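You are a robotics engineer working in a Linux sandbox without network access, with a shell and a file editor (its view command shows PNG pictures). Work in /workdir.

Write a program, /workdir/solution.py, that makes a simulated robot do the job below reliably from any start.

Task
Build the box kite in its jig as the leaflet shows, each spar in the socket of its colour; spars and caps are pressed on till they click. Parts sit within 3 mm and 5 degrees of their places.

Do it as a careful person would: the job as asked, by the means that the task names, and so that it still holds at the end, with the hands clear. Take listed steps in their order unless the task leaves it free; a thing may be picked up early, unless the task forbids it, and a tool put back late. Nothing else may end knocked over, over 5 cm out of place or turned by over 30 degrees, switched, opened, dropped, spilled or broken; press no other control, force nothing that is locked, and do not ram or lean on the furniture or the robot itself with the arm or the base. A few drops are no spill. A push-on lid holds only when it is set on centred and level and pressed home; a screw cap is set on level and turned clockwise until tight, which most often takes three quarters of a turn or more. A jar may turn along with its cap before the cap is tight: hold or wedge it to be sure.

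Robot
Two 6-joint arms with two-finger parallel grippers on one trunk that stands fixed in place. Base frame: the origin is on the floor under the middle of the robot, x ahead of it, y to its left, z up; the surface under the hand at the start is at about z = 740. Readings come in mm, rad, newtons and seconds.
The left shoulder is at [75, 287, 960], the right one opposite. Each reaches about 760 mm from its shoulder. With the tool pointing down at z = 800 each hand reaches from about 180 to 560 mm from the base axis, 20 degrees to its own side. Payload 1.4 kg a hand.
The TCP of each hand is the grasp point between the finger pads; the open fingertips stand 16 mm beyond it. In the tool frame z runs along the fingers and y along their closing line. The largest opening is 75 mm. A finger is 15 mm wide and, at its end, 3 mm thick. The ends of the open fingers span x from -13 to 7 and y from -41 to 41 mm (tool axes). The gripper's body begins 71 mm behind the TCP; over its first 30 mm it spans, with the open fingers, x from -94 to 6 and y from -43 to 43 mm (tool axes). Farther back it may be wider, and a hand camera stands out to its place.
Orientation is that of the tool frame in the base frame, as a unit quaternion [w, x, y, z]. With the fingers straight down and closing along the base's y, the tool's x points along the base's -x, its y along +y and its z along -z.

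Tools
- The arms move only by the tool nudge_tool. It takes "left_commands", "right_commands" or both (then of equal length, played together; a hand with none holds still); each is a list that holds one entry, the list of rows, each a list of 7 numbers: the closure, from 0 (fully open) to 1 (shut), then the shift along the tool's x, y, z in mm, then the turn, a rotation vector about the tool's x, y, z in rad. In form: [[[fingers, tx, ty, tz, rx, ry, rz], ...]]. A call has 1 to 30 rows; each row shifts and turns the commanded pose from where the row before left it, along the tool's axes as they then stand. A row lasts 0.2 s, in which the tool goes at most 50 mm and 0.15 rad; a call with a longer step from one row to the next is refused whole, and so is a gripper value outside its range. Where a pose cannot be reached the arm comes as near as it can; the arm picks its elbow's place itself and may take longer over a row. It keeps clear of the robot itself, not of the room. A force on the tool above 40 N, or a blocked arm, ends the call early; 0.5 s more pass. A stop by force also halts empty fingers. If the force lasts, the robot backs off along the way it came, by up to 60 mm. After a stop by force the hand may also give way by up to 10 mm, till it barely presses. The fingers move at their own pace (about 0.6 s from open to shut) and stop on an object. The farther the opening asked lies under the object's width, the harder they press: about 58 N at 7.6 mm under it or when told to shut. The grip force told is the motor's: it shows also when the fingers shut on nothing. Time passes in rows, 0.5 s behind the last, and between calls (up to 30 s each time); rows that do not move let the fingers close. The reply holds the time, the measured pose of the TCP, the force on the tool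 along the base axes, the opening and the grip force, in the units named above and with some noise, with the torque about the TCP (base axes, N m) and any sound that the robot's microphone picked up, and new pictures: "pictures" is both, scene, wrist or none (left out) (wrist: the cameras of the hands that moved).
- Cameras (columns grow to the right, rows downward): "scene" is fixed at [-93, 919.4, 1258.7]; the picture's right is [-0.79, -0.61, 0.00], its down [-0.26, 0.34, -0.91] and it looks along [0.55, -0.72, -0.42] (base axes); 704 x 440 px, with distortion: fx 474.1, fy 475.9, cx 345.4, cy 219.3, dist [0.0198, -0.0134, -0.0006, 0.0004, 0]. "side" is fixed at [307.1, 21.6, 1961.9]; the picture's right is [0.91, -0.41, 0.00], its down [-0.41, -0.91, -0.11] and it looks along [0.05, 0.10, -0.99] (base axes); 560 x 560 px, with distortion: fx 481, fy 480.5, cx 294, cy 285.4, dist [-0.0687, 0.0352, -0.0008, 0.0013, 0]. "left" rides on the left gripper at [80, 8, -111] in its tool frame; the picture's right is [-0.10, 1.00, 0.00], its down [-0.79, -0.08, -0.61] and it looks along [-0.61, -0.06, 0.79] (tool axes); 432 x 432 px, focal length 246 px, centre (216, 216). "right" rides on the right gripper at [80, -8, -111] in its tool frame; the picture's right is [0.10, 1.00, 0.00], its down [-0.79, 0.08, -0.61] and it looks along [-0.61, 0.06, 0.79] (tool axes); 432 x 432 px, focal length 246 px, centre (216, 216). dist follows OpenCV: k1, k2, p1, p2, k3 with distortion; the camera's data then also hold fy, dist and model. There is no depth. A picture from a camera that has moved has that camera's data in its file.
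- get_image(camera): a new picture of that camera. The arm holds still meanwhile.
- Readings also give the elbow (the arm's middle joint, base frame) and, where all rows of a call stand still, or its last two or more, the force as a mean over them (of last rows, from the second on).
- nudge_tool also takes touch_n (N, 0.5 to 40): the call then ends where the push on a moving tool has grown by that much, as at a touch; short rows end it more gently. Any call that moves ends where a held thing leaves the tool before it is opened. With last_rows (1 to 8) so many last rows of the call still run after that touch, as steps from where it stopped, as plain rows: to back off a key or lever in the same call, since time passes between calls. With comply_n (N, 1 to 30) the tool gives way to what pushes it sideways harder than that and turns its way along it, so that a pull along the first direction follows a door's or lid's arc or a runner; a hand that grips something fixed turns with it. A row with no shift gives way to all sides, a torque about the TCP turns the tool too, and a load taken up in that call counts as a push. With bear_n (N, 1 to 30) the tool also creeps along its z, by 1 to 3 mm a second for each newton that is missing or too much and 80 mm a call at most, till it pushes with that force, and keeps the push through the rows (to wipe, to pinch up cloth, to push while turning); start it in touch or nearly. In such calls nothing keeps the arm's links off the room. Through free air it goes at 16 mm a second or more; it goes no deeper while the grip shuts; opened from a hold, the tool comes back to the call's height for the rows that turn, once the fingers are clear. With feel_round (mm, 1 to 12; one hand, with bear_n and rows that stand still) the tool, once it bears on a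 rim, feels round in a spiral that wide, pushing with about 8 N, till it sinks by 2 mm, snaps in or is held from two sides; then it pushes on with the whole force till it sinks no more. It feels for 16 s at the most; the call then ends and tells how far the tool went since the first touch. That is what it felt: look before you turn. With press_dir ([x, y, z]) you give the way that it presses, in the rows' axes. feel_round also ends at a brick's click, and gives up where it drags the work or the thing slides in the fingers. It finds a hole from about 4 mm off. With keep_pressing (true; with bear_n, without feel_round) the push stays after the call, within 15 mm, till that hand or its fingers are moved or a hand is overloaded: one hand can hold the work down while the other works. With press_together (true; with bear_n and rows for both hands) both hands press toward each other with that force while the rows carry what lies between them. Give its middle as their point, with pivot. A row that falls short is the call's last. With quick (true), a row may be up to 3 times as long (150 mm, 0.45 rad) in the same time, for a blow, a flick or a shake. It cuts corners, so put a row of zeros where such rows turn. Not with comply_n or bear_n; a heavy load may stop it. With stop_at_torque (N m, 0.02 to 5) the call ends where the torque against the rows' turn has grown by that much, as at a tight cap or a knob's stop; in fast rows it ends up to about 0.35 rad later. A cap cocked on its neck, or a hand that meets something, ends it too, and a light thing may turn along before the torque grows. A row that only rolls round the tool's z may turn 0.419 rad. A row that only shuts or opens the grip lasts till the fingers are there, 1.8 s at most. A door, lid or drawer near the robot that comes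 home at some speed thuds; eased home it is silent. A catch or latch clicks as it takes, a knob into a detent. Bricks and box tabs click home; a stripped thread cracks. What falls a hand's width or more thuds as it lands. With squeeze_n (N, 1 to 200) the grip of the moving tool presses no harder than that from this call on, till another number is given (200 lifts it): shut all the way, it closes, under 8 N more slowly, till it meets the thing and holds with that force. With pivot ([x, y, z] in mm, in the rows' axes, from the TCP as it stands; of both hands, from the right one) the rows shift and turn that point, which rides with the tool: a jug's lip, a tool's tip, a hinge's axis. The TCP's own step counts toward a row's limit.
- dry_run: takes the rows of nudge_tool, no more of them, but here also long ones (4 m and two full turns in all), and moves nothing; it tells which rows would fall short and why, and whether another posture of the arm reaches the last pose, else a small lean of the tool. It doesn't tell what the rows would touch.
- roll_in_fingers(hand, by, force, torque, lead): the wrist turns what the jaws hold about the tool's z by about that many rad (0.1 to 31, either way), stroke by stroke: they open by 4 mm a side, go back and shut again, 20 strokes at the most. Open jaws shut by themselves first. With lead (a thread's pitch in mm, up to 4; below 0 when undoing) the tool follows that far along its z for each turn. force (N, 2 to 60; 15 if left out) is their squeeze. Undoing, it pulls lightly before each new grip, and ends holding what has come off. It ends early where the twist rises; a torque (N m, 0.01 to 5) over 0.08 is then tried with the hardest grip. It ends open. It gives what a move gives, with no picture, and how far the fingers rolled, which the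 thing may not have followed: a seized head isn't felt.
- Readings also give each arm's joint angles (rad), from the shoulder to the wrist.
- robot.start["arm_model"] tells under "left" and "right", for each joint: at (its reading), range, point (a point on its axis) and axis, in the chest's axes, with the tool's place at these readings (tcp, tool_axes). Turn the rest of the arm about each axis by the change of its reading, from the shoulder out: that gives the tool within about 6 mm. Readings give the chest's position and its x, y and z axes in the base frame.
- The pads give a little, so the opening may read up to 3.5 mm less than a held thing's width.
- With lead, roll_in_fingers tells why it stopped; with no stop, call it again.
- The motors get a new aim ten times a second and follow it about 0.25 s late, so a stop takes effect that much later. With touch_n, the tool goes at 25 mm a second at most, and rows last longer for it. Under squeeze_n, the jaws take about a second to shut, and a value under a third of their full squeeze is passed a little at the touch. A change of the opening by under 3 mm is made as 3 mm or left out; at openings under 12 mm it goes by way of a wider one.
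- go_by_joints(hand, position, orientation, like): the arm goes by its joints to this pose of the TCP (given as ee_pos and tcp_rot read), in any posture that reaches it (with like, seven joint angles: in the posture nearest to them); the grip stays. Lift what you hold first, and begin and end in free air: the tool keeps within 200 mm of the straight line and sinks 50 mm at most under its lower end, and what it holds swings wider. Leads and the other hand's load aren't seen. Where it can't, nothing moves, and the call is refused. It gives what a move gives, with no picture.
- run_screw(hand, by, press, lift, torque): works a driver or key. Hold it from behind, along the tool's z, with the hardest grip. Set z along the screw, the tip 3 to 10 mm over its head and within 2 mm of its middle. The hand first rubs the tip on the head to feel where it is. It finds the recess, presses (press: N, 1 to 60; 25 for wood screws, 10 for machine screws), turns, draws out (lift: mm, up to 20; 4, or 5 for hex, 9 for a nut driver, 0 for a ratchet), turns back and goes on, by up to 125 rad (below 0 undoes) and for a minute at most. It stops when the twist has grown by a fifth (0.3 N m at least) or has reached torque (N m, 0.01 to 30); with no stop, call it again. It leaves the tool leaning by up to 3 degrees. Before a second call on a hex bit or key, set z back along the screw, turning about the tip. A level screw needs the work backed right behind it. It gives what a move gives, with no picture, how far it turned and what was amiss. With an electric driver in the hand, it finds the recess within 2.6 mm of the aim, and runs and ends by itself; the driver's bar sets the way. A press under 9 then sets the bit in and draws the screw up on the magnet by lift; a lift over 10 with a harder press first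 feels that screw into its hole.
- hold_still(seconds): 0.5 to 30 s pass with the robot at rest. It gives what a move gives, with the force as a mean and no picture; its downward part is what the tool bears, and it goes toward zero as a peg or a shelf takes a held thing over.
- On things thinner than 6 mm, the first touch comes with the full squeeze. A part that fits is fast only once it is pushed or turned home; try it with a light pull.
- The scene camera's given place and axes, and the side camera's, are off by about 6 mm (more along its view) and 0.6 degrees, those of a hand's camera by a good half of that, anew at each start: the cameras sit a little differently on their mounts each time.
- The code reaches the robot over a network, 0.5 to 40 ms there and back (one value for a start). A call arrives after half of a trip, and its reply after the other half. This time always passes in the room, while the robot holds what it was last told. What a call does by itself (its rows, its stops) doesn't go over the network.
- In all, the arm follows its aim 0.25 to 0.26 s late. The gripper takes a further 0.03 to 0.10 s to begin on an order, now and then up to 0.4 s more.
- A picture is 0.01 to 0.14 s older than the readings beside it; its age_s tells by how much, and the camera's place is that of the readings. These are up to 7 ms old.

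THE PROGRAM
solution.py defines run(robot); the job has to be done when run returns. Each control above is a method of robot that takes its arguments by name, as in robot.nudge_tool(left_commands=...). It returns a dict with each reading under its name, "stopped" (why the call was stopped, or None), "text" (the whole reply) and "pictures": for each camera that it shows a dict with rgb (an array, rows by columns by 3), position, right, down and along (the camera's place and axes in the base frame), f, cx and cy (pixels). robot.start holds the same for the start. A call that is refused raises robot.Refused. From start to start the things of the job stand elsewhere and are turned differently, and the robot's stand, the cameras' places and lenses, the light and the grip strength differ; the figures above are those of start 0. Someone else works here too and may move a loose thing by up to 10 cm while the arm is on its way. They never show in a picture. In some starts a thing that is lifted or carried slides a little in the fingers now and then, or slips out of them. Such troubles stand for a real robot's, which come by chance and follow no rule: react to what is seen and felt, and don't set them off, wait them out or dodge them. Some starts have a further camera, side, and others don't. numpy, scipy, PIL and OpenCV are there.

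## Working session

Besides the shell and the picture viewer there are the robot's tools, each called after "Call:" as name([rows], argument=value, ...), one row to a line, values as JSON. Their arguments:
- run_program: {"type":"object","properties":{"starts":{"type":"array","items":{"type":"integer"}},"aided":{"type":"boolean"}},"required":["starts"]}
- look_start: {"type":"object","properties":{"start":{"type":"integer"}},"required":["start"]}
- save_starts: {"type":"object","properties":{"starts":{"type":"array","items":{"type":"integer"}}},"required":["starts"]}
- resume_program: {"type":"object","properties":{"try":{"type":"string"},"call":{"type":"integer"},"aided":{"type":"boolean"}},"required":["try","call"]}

Start 0 reads:
t: 0.0
left_ee_pos: [252.2, 105.3, 1010.3]
left_tcp_rot: [-0.001, 0.001, 1.0, -0.003]
left_wrist_force: [-0.6, 0.1, -0.4]
left_wrist_torque: [0.01, 0.03, -0.01]
left_finger_gap: 74.9
left_finger_force: 0.1
left_joint angles: [0.688, 0.133, 0.0, 1.562, 1.443, 1.564, 0.684]
left_elbow: [103.0, 264.8, 1222.0]
right_ee_pos: [267.9, -455.8, 1007.4]
right_tcp_rot: [0.0, 0.003, 1.0, -0.01]
right_wrist_force: [0.2, -0.1, -0.2]
right_wrist_torque: [-0.01, 0.02, 0.01]
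right_finger_gap: 74.9
right_finger_force: 0.0
right_joint angles: [-0.546, 0.087, 0.0, 1.625, 1.419, 1.588, -0.539]
right_elbow: [97.0, -322.3, 1223.0]
chest position: [-0.0, -0.0, 959.9]
chest axes: [[1.0, 0.0, 0.0], [0.0, 1.0, 0.0], [0.0, 0.0, 1.0]]
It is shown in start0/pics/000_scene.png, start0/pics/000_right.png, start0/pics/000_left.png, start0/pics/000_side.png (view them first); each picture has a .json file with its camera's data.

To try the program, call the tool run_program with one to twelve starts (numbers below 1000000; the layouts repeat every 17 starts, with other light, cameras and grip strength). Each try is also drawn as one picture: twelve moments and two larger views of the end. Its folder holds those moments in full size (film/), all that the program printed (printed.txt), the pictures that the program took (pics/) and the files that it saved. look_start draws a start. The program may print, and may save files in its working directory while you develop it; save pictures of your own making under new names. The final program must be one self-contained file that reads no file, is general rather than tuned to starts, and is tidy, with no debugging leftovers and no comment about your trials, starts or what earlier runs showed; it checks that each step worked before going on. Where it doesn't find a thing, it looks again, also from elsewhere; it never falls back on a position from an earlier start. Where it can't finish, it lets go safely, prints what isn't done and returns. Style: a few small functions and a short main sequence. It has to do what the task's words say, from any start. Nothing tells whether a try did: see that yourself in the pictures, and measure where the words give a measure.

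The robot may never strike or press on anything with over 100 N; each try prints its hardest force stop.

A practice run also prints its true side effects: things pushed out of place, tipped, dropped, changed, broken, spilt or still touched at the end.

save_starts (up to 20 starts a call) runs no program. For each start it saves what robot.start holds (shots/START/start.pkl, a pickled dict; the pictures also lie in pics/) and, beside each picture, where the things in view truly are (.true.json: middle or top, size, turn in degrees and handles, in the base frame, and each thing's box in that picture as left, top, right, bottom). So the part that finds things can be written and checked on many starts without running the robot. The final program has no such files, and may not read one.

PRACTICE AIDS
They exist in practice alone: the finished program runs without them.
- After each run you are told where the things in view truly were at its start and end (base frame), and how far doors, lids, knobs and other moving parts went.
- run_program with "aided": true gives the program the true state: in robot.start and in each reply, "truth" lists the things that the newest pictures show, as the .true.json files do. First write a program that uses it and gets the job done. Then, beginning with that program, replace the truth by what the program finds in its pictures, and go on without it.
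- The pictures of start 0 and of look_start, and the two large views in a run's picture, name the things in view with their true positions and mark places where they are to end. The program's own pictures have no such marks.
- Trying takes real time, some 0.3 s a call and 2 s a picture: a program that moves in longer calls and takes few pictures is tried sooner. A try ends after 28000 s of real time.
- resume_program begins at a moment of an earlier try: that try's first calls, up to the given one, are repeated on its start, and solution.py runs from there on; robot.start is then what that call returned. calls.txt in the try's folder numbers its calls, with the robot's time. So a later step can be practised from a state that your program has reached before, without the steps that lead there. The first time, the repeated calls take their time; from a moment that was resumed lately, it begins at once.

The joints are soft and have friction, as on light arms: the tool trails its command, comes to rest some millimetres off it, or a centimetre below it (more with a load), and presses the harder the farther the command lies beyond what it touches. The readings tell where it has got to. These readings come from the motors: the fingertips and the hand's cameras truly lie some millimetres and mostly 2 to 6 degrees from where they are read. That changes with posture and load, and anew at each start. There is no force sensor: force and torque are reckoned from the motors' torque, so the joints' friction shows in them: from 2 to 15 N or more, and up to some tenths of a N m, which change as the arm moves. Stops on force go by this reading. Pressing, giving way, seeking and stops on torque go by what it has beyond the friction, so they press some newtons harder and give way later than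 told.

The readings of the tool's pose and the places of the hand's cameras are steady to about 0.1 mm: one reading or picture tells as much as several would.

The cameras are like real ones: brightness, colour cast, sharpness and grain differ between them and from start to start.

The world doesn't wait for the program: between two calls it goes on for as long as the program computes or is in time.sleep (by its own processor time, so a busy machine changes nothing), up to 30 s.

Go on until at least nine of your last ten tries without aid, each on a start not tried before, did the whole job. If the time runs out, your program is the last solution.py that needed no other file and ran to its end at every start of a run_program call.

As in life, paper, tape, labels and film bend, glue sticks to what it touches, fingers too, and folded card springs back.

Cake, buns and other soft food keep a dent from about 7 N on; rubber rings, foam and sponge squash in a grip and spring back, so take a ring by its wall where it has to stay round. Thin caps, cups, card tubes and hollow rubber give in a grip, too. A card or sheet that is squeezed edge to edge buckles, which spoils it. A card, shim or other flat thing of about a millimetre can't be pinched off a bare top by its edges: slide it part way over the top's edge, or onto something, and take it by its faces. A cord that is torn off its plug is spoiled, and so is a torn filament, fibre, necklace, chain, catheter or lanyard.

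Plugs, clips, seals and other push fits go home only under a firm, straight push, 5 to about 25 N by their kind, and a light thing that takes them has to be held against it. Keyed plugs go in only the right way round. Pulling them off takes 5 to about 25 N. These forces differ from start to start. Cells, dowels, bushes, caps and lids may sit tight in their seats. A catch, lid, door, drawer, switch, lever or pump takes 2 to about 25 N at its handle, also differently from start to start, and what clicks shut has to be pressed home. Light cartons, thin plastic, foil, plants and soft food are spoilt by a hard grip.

```bash
cd /workdir && ls -laR . | head -50 && for f in start0/pics/*.json; do echo $f; cat $f; echo; done; nproc; python3 -c "import numpy, scipy, cv2; print(numpy.__version__, scipy.__version__, cv2.__version__)"
```

```text
.:
total 16
drwxr-xr-x  4 agent agent 4096 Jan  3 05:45 .
drwxr-xr-x 22 root  root  4096 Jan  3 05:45 ..
drwxr-xr-x  2 agent agent 4096 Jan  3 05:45 pics
drwxr-xr-x  3 agent agent 4096 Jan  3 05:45 start0

./pics:
total 8
drwxr-xr-x 2 agent agent 4096 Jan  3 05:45 .
drwxr-xr-x 4 agent agent 4096 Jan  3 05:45 ..

./start0:
total 12
drwxr-xr-x 3 agent agent 4096 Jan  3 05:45 .
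drwxr-xr-x 4 agent agent 4096 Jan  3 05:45 ..
drwxr-xr-x 2 agent agent 4096 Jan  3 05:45 pics

./start0/pics:
total 1512
drwxr-xr-x 2 agent agent   4096 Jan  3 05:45 .
drwxr-xr-x 3 agent agent   4096 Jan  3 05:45 ..
-rw-r--r-- 1 agent agent    195 Jan  1  1970 000_left.json
-rw-r--r-- 1 agent agent 274741 Jan  1  1970 000_left.png
-rw-r--r-- 1 agent agent    195 Jan  1  1970 000_right.json
-rw-r--r-- 1 agent agent 278076 Jan  1  1970 000_right.png
-rw-r--r-- 1 agent agent    274 Jan  1  1970 000_scene.json
-rw-r--r-- 1 agent agent 466651 Jan  1  1970 000_scene.png
-rw-r--r-- 1 agent agent    272 Jan  1  1970 000_side.json
-rw-r--r-- 1 agent agent 496522 Jan  1  1970 000_side.png
start0/pics/000_left.json
{"position": [172.1, 114.4, 1122.4], "right": [0.1, 0.9949, -0.0067], "down": [0.7879, -0.0751, 0.6112], "along": [0.6076, -0.0664, -0.7915], "f": 245.6, "cx": 216.0, "cy": 216.0, "age_s": 0.111}
start0/pics/000_right.json
{"position": [187.1, -459.8, 1118.3], "right": [-0.0904, 0.9957, -0.02], "down": [0.7877, 0.0837, 0.6104], "along": [0.6094, 0.0394, -0.7918], "f": 245.6, "cx": 216.0, "cy": 216.0, "age_s": 0.13}
start0/pics/000_scene.json
{"position": [-93.0, 919.4, 1258.7], "right": [-0.7936, -0.6084, 0.0], "down": [-0.2575, 0.3359, -0.906], "along": [0.5512, -0.719, -0.4233], "f": 474.1, "cx": 345.4, "cy": 219.3, "fy": 475.9, "dist": [0.0198, -0.0134, -0.0006, 0.0004, 0], "model": "radial", "age_s": 0.105}
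start0/pics/000_side.json
{"position": [307.1, 21.6, 1961.9], "right": [0.912, -0.4101, 0.0], "down": [-0.4074, -0.906, -0.1145], "along": [0.0469, 0.1044, -0.9934], "f": 481.0, "cx": 294.0, "cy": 285.4, "fy": 480.5, "dist": [-0.0687, 0.0352, -0.0008, 0.0013, 0], "model": "radial", "age_s": 0.133}
2
2.3.5 1.16.1 4.12.0
```

View /workdir/start0/pics/000_scene.png

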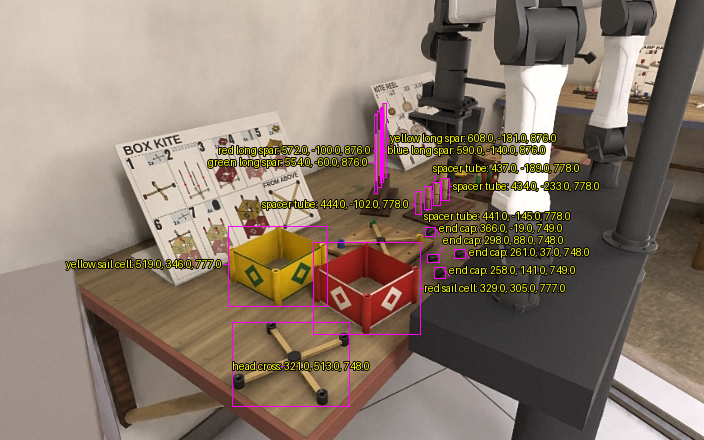

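View /workdir/start0/pics/000_right.png

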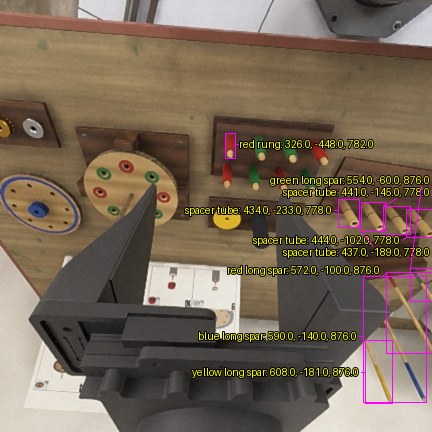

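View /workdir/start0/pics/000_left.png

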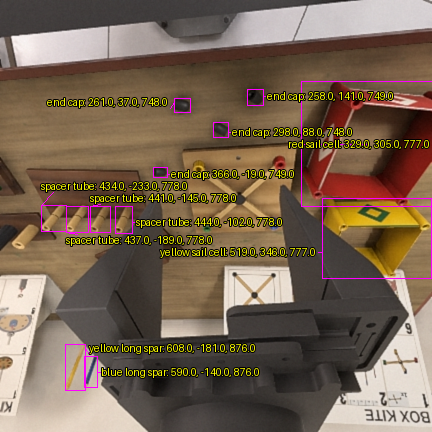

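View /workdir/start0/pics/000_side.png

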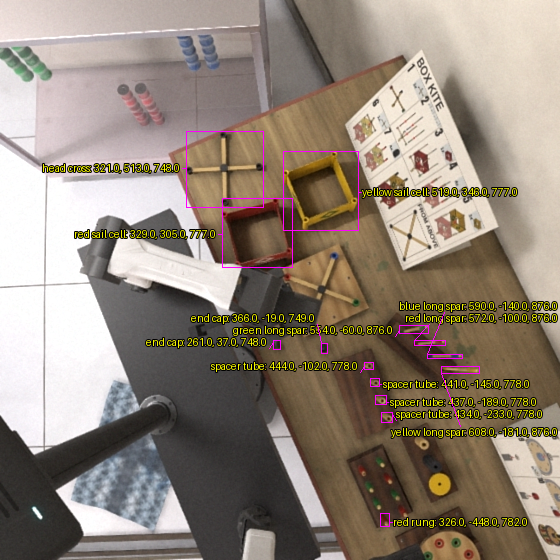

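Call:
save_starts(starts=[0,1,2,3,4,5,6,7,8,9,10,11,12,13,14,15,16])

```text
shots/0: start.pkl, pics/000_scene.true.json, pics/000_right.true.json, pics/000_left.true.json, pics/000_side.true.json
shots/1: start.pkl, pics/000_scene.true.json, pics/000_right.true.json, pics/000_left.true.json, pics/000_side.true.json
shots/2: start.pkl, pics/000_scene.true.json, pics/000_right.true.json, pics/000_left.true.json, pics/000_side.true.json
shots/3: start.pkl, pics/000_scene.true.json, pics/000_right.true.json, pics/000_left.true.json, pics/000_side.true.json
shots/4: start.pkl, pics/000_scene.true.json, pics/000_right.true.json, pics/000_left.true.json, pics/000_side.true.json
shots/5: start.pkl, pics/000_scene.true.json, pics/000_right.true.json, pics/000_left.true.json, pics/000_side.true.json
shots/6: start.pkl, pics/000_scene.true.json, pics/000_right.true.json, pics/000_left.true.json, pics/000_side.true.json
shots/7: start.pkl, pics/000_scene.true.json, pics/000_right.true.json, pics/000_left.true.json, pics/000_side.true.json
shots/8: start.pkl, pics/000_scene.true.json, pics/000_right.true.json, pics/000_left.true.json, pics/000_side.true.json
shots/9: start.pkl, pics/000_scene.true.json, pics/000_right.true.json, pics/000_left.true.json, pics/000_side.true.json
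shots/10: start.pkl, pics/000_scene.true.json, pics/000_right.true.json, pics/000_left.true.json, pics/000_side.true.json
shots/11: start.pkl, pics/000_scene.true.json, pics/000_right.true.json, pics/000_left.true.json, pics/000_side.true.json
shots/12: start.pkl, pics/000_scene.true.json, pics/000_right.true.json, pics/000_left.true.json, pics/000_side.true.json
shots/13: start.pkl, pics/000_scene.true.json, pics/000_right.true.json, pics/000_left.true.json, pics/000_side.true.json
shots/14: start.pkl, pics/000_scene.true.json, pics/000_right.true.json, pics/000_left.true.json, pics/000_side.true.json
shots/15: start.pkl, pics/000_scene.true.json, pics/000_right.true.json, pics/000_left.true.json, pics/000_side.true.json
shots/16: start.pkl, pics/000_scene.true.json, pics/000_right.true.json, pics/000_left.true.json, pics/000_side.true.json
```

```bash
cd /workdir && ls shots/0/pics; for f in shots/0/pics/*.true.json; do echo $f; cat $f; echo; done; python3 -c "
import pickle
d=pickle.load(open('shots/0/start.pkl','rb'))
for k,v in d.items():
    if k=='pictures':
        for c,p in v.items(): print(c,{a:(b.shape if hasattr(b,'shape') and a=='rgb' else b) for a,b in p.items()})
    else: print(k,repr(v))
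"
```

```text
000_left.json
000_left.png
000_left.true.json
000_right.json
000_right.png
000_right.true.json
000_scene.json
000_scene.png
000_scene.true.json
000_side.json
000_side.png
000_side.true.json
shots/0/pics/000_left.true.json
{"time_s": 0.0, "things": [{"name": "spacer tube", "centre": [444.0, -102.0, 778.0], "size": [13.0, 13.0, 60.0], "yaw": -95.0, "tilt": 0, "foot_top_z": [748.0, 808.0], "box": [115, 206, 132, 233]}, {"name": "spacer tube", "centre": [441.0, -145.0, 778.0], "size": [13.0, 13.0, 60.0], "yaw": -95.0, "tilt": 0, "foot_top_z": [748.0, 808.0], "box": [90, 206, 110, 232]}, {"name": "spacer tube", "centre": [437.0, -189.0, 778.0], "size": [13.0, 13.0, 60.0], "yaw": -95.0, "tilt": 0, "foot_top_z": [748.0, 808.0], "box": [66, 206, 88, 232]}, {"name": "spacer tube", "centre": [434.0, -233.0, 778.0], "size": [13.0, 13.0, 60.0], "yaw": -95.0, "tilt": 0, "foot_top_z": [748.0, 808.0], "box": [41, 205, 66, 231]}, {"name": "red sail cell", "centre": [329.0, 305.0, 777.0], "size": [143.0, 143.0, 75.0], "yaw": -99.0, "tilt": 0, "foot_top_z": [740.0, 815.0], "box": [301, 81, 432, 206]}, {"name": "yellow sail cell", "centre": [519.0, 346.0, 777.0], "size": [143.0, 143.0, 75.0], "yaw": -92.0, "tilt": 0, "foot_top_z": [740.0, 815.0], "box": [322, 198, 431, 278]}, {"name": "head cross", "centre": [321.0, 513.0, 748.0], "size": [146.0, 146.0, 16.0], "yaw": 114.0, "tilt": 0, "foot_top_z": [740.0, 756.0]}, {"name": "red long spar", "centre": [572.0, -100.0, 876.0], "size": [8.0, 8.0, 257.0], "yaw": -66.0, "tilt": 2, "foot_top_z": [748.0, 1005.0]}, {"name": "end cap", "centre": [261.0, 37.0, 748.0], "size": [16.0, 16.0, 21.0], "yaw": 165.0, "tilt": 90, "foot_top_z": [738.0, 757.0], "box": [174, 98, 190, 112]}, {"name": "yellow long spar", "centre": [608.0, -181.0, 876.0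], "size": [8.0, 8.0, 257.0], "yaw": -66.0, "tilt": 2, "foot_top_z": [748.0, 1005.0], "box": [65, 344, 85, 390]}, {"name": "end cap", "centre": [298.0, 88.0, 748.0], "size": [16.0, 16.0, 21.0], "yaw": 56.0, "tilt": 87, "foot_top_z": [739.0, 756.0], "box": [213, 122, 228, 137]}, {"name": "green long spar", "centre": [554.0, -60.0, 876.0], "size": [8.0, 8.0, 257.0], "yaw": -66.0, "tilt": 2, "foot_top_z": [748.0, 1005.0]}, {"name": "end cap", "centre": [366.0, -19.0, 749.0], "size": [16.0, 16.0, 21.0], "yaw": 63.0, "tilt": 123, "foot_top_z": [737.0, 762.0], "box": [153, 167, 167, 177]}, {"name": "blue long spar", "centre": [590.0, -140.0, 876.0], "size": [8.0, 8.0, 257.0], "yaw": -66.0, "tilt": 2, "foot_top_z": [748.0, 1005.0], "box": [84, 356, 97, 387]}, {"name": "end cap", "centre": [258.0, 141.0, 749.0], "size": [16.0, 16.0, 21.0], "yaw": 45.0, "tilt": 123, "foot_top_z": [737.0, 762.0], "box": [247, 89, 263, 105]}, {"name": "red rung", "centre": [326.0, -448.0, 782.0], "size": [14.0, 14.0, 67.0], "yaw": -90.0, "tilt": 0, "foot_top_z": [748.0, 815.0]}]}
shots/0/pics/000_right.true.json
{"time_s": 0.0, "things": [{"name": "spacer tube", "centre": [444.0, -102.0, 778.0], "size": [13.0, 13.0, 60.0], "yaw": -95.0, "tilt": 0, "foot_top_z": [748.0, 808.0], "box": [406, 209, 432, 237]}, {"name": "spacer tube", "centre": [441.0, -145.0, 778.0], "size": [13.0, 13.0, 60.0], "yaw": -95.0, "tilt": 0, "foot_top_z": [748.0, 808.0], "box": [383, 206, 410, 234]}, {"name": "spacer tube", "centre": [437.0, -189.0, 778.0], "size": [13.0, 13.0, 60.0], "yaw": -95.0, "tilt": 0, "foot_top_z": [748.0, 808.0], "box": [361, 202, 385, 231]}, {"name": "spacer tube", "centre": [434.0, -233.0, 778.0], "size": [13.0, 13.0, 60.0], "yaw": -95.0, "tilt": 0, "foot_top_z": [748.0, 808.0], "box": [338, 199,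 359, 227]}, {"name": "red sail cell", "centre": [329.0, 305.0, 777.0], "size": [143.0, 143.0, 75.0], "yaw": -99.0, "tilt": 0, "foot_top_z": [740.0, 815.0]}, {"name": "yellow sail cell", "centre": [519.0, 346.0, 777.0], "size": [143.0, 143.0, 75.0], "yaw": -92.0, "tilt": 0, "foot_top_z": [740.0, 815.0]}, {"name": "head cross", "centre": [321.0, 513.0, 748.0], "size": [146.0, 146.0, 16.0], "yaw": 114.0, "tilt": 0, "foot_top_z": [740.0, 756.0]}, {"name": "red long spar", "centre": [572.0, -100.0, 876.0], "size": [8.0, 8.0, 257.0], "yaw": -66.0, "tilt": 2, "foot_top_z": [748.0, 1005.0], "box": [386, 272, 432, 353]}, {"name": "end cap", "centre": [261.0, 37.0, 748.0], "size": [16.0, 16.0, 21.0], "yaw": 165.0, "tilt": 90, "foot_top_z": [738.0, 757.0]}, {"name": "yellow long spar", "centre": [608.0, -181.0, 876.0], "size": [8.0, 8.0, 257.0], "yaw": -66.0, "tilt": 2, "foot_top_z": [748.0, 1005.0], "box": [365, 340, 392, 403]}, {"name": "end cap", "centre": [298.0, 88.0, 748.0], "size": [16.0, 16.0, 21.0], "yaw": 56.0, "tilt": 87, "foot_top_z": [739.0, 756.0]}, {"name": "green long spar", "centre": [554.0, -60.0, 876.0], "size": [8.0, 8.0, 257.0], "yaw": -66.0, "tilt": 2, "foot_top_z": [748.0, 1005.0], "box": [410, 268, 432, 301]}, {"name": "end cap", "centre": [366.0, -19.0, 749.0], "size": [16.0, 16.0, 21.0], "yaw": 63.0, "tilt": 123, "foot_top_z": [737.0, 762.0]}, {"name": "blue long spar", "centre": [590.0, -140.0, 876.0], "size": [8.0, 8.0, 257.0], "yaw": -66.0, "tilt": 2, "foot_top_z": [748.0, 1005.0], "box": [363, 276, 426, 402]}, {"name": "end cap", "centre": [258.0, 141.0, 749.0], "size": [16.0, 16.0, 21.0], "yaw": 45.0, "tilt": 123, "foot_top_z": [737.0, 762.0]}, {"name": "red rung", "centre": [326.0, -448.0, 782.0], "size": [14.0, 14.0, 67.0], "yaw": -90.0, "tilt": 0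, "foot_top_z": [748.0, 815.0], "box": [225, 133, 235, 158]}]}
shots/0/pics/000_scene.true.json
{"time_s": 0.0, "things": [{"name": "spacer tube", "centre": [444.0, -102.0, 778.0], "size": [13.0, 13.0, 60.0], "yaw": -95.0, "tilt": 0, "foot_top_z": [748.0, 808.0], "box": [415, 191, 421, 214]}, {"name": "spacer tube", "centre": [441.0, -145.0, 778.0], "size": [13.0, 13.0, 60.0], "yaw": -95.0, "tilt": 0, "foot_top_z": [748.0, 808.0], "box": [424, 186, 431, 209]}, {"name": "spacer tube", "centre": [437.0, -189.0, 778.0], "size": [13.0, 13.0, 60.0], "yaw": -95.0, "tilt": 0, "foot_top_z": [748.0, 808.0], "box": [433, 182, 440, 205]}, {"name": "spacer tube", "centre": [434.0, -233.0, 778.0], "size": [13.0, 13.0, 60.0], "yaw": -95.0, "tilt": 0, "foot_top_z": [748.0, 808.0], "box": [441, 178, 449, 200]}, {"name": "red sail cell", "centre": [329.0, 305.0, 777.0], "size": [143.0, 143.0, 75.0], "yaw": -99.0, "tilt": 0, "foot_top_z": [740.0, 815.0], "box": [313, 242, 420, 334]}, {"name": "yellow sail cell", "centre": [519.0, 346.0, 777.0], "size": [143.0, 143.0, 75.0], "yaw": -92.0, "tilt": 0, "foot_top_z": [740.0, 815.0], "box": [228, 226, 327, 306]}, {"name": "head cross", "centre": [321.0, 513.0, 748.0], "size": [146.0, 146.0, 16.0], "yaw": 114.0, "tilt": 0, "foot_top_z": [740.0, 756.0], "box": [232, 322, 349, 406]}, {"name": "red long spar", "centre": [572.0, -100.0, 876.0], "size": [8.0, 8.0, 257.0], "yaw": -66.0, "tilt": 2, "foot_top_z": [748.0, 1005.0], "box": [377, 110, 381, 187]}, {"name": "end cap", "centre": [261.0, 37.0, 748.0], "size": [16.0, 16.0, 21.0], "yaw": 165.0, "tilt": 90, "foot_top_z": [738.0, 757.0], "box": [454, 249, 465, 258]}, {"name": "yellow long spar", "centre": [608.0, -181.0, 876.0], "size": [8.0, 8.0, 257.0], "yaw": -66.0, "tilt": 2, "foot_top_z": [748.0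, 1005.0], "box": [382, 103, 386, 177]}, {"name": "end cap", "centre": [298.0, 88.0, 748.0], "size": [16.0, 16.0, 21.0], "yaw": 56.0, "tilt": 87, "foot_top_z": [739.0, 756.0], "box": [427, 254, 439, 262]}, {"name": "green long spar", "centre": [554.0, -60.0, 876.0], "size": [8.0, 8.0, 257.0], "yaw": -66.0, "tilt": 2, "foot_top_z": [748.0, 1005.0], "box": [374, 114, 377, 193]}, {"name": "end cap", "centre": [366.0, -19.0, 749.0], "size": [16.0, 16.0, 21.0], "yaw": 63.0, "tilt": 123, "foot_top_z": [737.0, 762.0], "box": [425, 227, 435, 236]}, {"name": "blue long spar", "centre": [590.0, -140.0, 876.0], "size": [8.0, 8.0, 257.0], "yaw": -66.0, "tilt": 2, "foot_top_z": [748.0, 1005.0], "box": [380, 107, 383, 182]}, {"name": "end cap", "centre": [258.0, 141.0, 749.0], "size": [16.0, 16.0, 21.0], "yaw": 45.0, "tilt": 123, "foot_top_z": [737.0, 762.0], "box": [434, 267, 445, 278]}, {"name": "red rung", "centre": [326.0, -448.0, 782.0], "size": [14.0, 14.0, 67.0], "yaw": -90.0, "tilt": 0, "foot_top_z": [748.0, 815.0]}]}
shots/0/pics/000_side.true.json
{"time_s": 0.0, "things": [{"name": "spacer tube", "centre": [444.0, -102.0, 778.0], "size": [13.0, 13.0, 60.0], "yaw": -95.0, "tilt": 0, "foot_top_z": [748.0, 808.0], "box": [364, 362, 373, 369]}, {"name": "spacer tube", "centre": [441.0, -145.0, 778.0], "size": [13.0, 13.0, 60.0], "yaw": -95.0, "tilt": 0, "foot_top_z": [748.0, 808.0], "box": [370, 378, 379, 386]}, {"name": "spacer tube", "centre": [437.0, -189.0, 778.0], "size": [13.0, 13.0, 60.0], "yaw": -95.0, "tilt": 0, "foot_top_z": [748.0, 808.0], "box": [375, 395, 386, 404]}, {"name": "spacer tube", "centre": [434.0, -233.0, 778.0], "size": [13.0, 13.0, 60.0], "yaw": -95.0, "tilt": 0, "foot_top_z": [748.0, 808.0], "box": [381, 412, 392, 422]}, {"name": "red sail cell", "centre":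 [329.0, 305.0, 777.0], "size": [143.0, 143.0, 75.0], "yaw": -99.0, "tilt": 0, "foot_top_z": [740.0, 815.0], "box": [222, 198, 292, 267]}, {"name": "yellow sail cell", "centre": [519.0, 346.0, 777.0], "size": [143.0, 143.0, 75.0], "yaw": -92.0, "tilt": 0, "foot_top_z": [740.0, 815.0], "box": [283, 151, 358, 230]}, {"name": "head cross", "centre": [321.0, 513.0, 748.0], "size": [146.0, 146.0, 16.0], "yaw": 114.0, "tilt": 0, "foot_top_z": [740.0, 756.0], "box": [186, 131, 263, 207]}, {"name": "red long spar", "centre": [572.0, -100.0, 876.0], "size": [8.0, 8.0, 257.0], "yaw": -66.0, "tilt": 2, "foot_top_z": [748.0, 1005.0], "box": [414, 340, 445, 345]}, {"name": "end cap", "centre": [261.0, 37.0, 748.0], "size": [16.0, 16.0, 21.0], "yaw": 165.0, "tilt": 90, "foot_top_z": [738.0, 757.0], "box": [273, 340, 280, 349]}, {"name": "yellow long spar", "centre": [608.0, -181.0, 876.0], "size": [8.0, 8.0, 257.0], "yaw": -66.0, "tilt": 2, "foot_top_z": [748.0, 1005.0], "box": [441, 366, 479, 373]}, {"name": "end cap", "centre": [298.0, 88.0, 748.0], "size": [16.0, 16.0, 21.0], "yaw": 56.0, "tilt": 87, "foot_top_z": [739.0, 756.0]}, {"name": "green long spar", "centre": [554.0, -60.0, 876.0], "size": [8.0, 8.0, 257.0], "yaw": -66.0, "tilt": 2, "foot_top_z": [748.0, 1005.0], "box": [399, 325, 428, 333]}, {"name": "end cap", "centre": [366.0, -19.0, 749.0], "size": [16.0, 16.0, 21.0], "yaw": 63.0, "tilt": 123, "foot_top_z": [737.0, 762.0], "box": [321, 343, 327, 353]}, {"name": "blue long spar", "centre": [590.0, -140.0, 876.0], "size": [8.0, 8.0, 257.0], "yaw": -66.0, "tilt": 2, "foot_top_z": [748.0, 1005.0], "box": [427, 354, 462, 358]}, {"name": "end cap", "centre": [258.0, 141.0, 749.0], "size": [16.0, 16.0, 21.0], "yaw": 45.0, "tilt": 123, "foot_top_z": [737.0, 762.0]}, {"name": "red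 rung", "centre": [326.0, -448.0, 782.0], "size": [14.0, 14.0, 67.0], "yaw": -90.0, "tilt": 0, "foot_top_z": [748.0, 815.0], "box": [380, 513, 389, 526]}]}
stopped None
text 't: 0.0\nleft_ee_pos: [252.2, 105.3, 1010.3]\nleft_tcp_rot: [-0.001, 0.001, 1.0, -0.003]\nleft_wrist_force: [-0.6, 0.1, -0.4]\nleft_wrist_torque: [0.01, 0.03, -0.01]\nleft_finger_gap: 74.9\nleft_finger_force: 0.1\nleft_joint angles: [0.688, 0.133, 0.0, 1.562, 1.443, 1.564, 0.684]\nleft_elbow: [103.0, 264.8, 1222.0]\nright_ee_pos: [267.9, -455.8, 1007.4]\nright_tcp_rot: [0.0, 0.003, 1.0, -0.01]\nright_wrist_force: [0.2, -0.1, -0.2]\nright_wrist_torque: [-0.01, 0.02, 0.01]\nright_finger_gap: 74.9\nright_finger_force: 0.0\nright_joint angles: [-0.546, 0.087, 0.0, 1.625, 1.419, 1.588, -0.539]\nright_elbow: [97.0, -322.3, 1223.0]\nchest position: [-0.0, -0.0, 959.9]\nchest axes: [[1.0, 0.0, 0.0], [0.0, 1.0, 0.0], [0.0, 0.0, 1.0]]'
t 0.0
left_ee_pos [252.2, 105.3, 1010.3]
left_tcp_rot [-0.001, 0.001, 1.0, -0.003]
left_wrist_force [-0.6, 0.1, -0.4]
left_wrist_torque [0.01, 0.03, -0.01]
left_finger_gap 74.9
left_finger_force 0.1
left_joint angles [0.688, 0.133, 0.0, 1.562, 1.443, 1.564, 0.684]
left_elbow [103.0, 264.8, 1222.0]
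right_ee_pos [267.9, -455.8, 1007.4]
right_tcp_rot [0.0, 0.003, 1.0, -0.01]
right_wrist_force [0.2, -0.1, -0.2]
right_wrist_torque [-0.01, 0.02, 0.01]
right_finger_gap 74.9
right_finger_force 0.0
right_joint angles [-0.546, 0.087, 0.0, 1.625, 1.419, 1.588, -0.539]
right_elbow [97.0, -322.3, 1223.0]
chest position [-0.0, -0.0, 959.9]
chest axes [[1.0, 0.0, 0.0], [0.0, 1.0, 0.0], [0.0, 0.0, 1.0]]
scene {'position': array([ -93. ,  919.4, 1258.7]), 'right': array([-0.7936, -0.6084,  0.    ]), 'down': array([-0.2575,  0.3359, -0.906 ]), 'along': array([ 0.5512, -0.719 , -0.4233]), 'f': 474.1, 'cx': 345.4, 'cy': 219.3, 'fy': 475.9, 'dist': array([ 0.0198, -0.0134, -0.0006,  0.0004,  0.    ]), 'model': 'radial', 'age_s': 0.105, 'rgb': (440, 704, 3)}
right {'position': array([ 187.1, -459.8, 1118.3]), 'right': array([-0.0904,  0.9957, -0.02  ]), 'down': array([0.7877, 0.0837, 0.6104]), 'along': array([ 0.6094,  0.0394, -0.7918]), 'f': 245.6, 'cx': 216.0, 'cy': 216.0, 'age_s': 0.13, 'rgb': (432, 432, 3)}
left {'position': array([ 172.1,  114.4, 1122.4]), 'right': array([ 0.1   ,  0.9949, -0.0067]), 'down': array([ 0.7879, -0.0751,  0.6112]), 'along': array([ 0.6076, -0.0664, -0.7915]), 'f': 245.6, 'cx': 216.0, 'cy': 216.0, 'age_s': 0.111, 'rgb': (432, 432, 3)}
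side {'position': array([ 307.1,   21.6, 1961.9]), 'right': array([ 0.912 , -0.4101,  0.    ]), 'down': array([-0.4074, -0.906 , -0.1145]), 'along': array([ 0.0469,  0.1044, -0.9934]), 'f': 481.0, 'cx': 294.0, 'cy': 285.4, 'fy': 480.5, 'dist': array([-0.0687,  0.0352, -0.0008,  0.0013,  0.    ]), 'model': 'radial', 'age_s': 0.133, 'rgb': (560, 560, 3)}
arm_model {'left': {'at': [0.68679, 0.13352, 0.0, 1.56242, 1.44391, 1.56451, 0.68487], 'range': [[-2.58309, 3.01942], [-1.53589, 2.05949], [0.0, 0.0], [0.03491, 3.05433], [-1.53589, 1.53589], [0.03491, 3.10669], [-2.05949, 2.05949]], 'point': [[60.0, 300.0, -40.9], [75.4, 287.3, 0.0], [75.4, 287.3, 0.0], [102.6, 265.0, 261.7], [296.4, 106.1, 290.6], [327.0, 81.0, 216.7], [296.4, 105.9, 181.3]], 'axis': [[0.0, 0.0, -1.0], [0.6341, 0.7733, 0.0], [0.0, 0.0, 0.0], [0.6341, 0.7733, 0.0], [0.6341, 0.7733, 0.0], [0.7733, -0.6341, 0.0018], [0.0026, 0.006, 1.0]], 'slides': [False, False, False, False, False, False, False], 'tcp': [252.1, 105.2, 50.5], 'tool_axes': [[-1.0, 0.0019, 0.0025], [0.0019, 1.0, -0.006], [-0.0026, -0.006, -1.0]]}, 'right': {'at': [-0.54594, 0.08762, 0.0, 1.6249, 1.41965, 1.58773, -0.53948], 'range': [[-2.58309, 3.01942], [-1.53589, 2.05949], [0.0, 0.0], [0.03491, 3.05433], [-1.53589, 1.53589], [0.03491, 3.10669], [-2.05949, 2.05949]], 'point': [[60.0, -300.0, -40.9], [77.1, -310.4, 0.0], [77.1, -310.4, 0.0], [96.8, -322.4, 263.0], [311.4, -452.7, 287.8], [345.7, -473.6, 214.2], [311.9, -453.7, 178.5]], 'axis': [[0.0, 0.0, 1.0], [0.5192, 0.8547, 0.0], [0.0, 0.0, 0.0], [0.5192, 0.8547, 0.0], [0.5192, 0.8547, 0.0], [-0.8546, 0.5191, -0.0093], [-0.0008, -0.0194, -0.9998]], 'slides': [False, False, False, False, False, False, False], 'tcp': [267.8, -456.0, 47.5], 'tool_axes': [[-1.0, 0.0065, 0.0007], [0.0064, 0.9998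, -0.0194], [-0.0008, -0.0194, -0.9998]]}}
```

```bash
cd /workdir && python3 -c "
from PIL import Image
im=Image.open('shots/0/pics/000_scene.png'); im.crop((60,90,560,440)).resize((1500,1050),Image.LANCZOS).save('pics/s0_scene.png')
im.crop((105,105,335,295)).resize((1380,1140),Image.LANCZOS).save('pics/s0_leaf.png')
"
```

```text
(no output)
```

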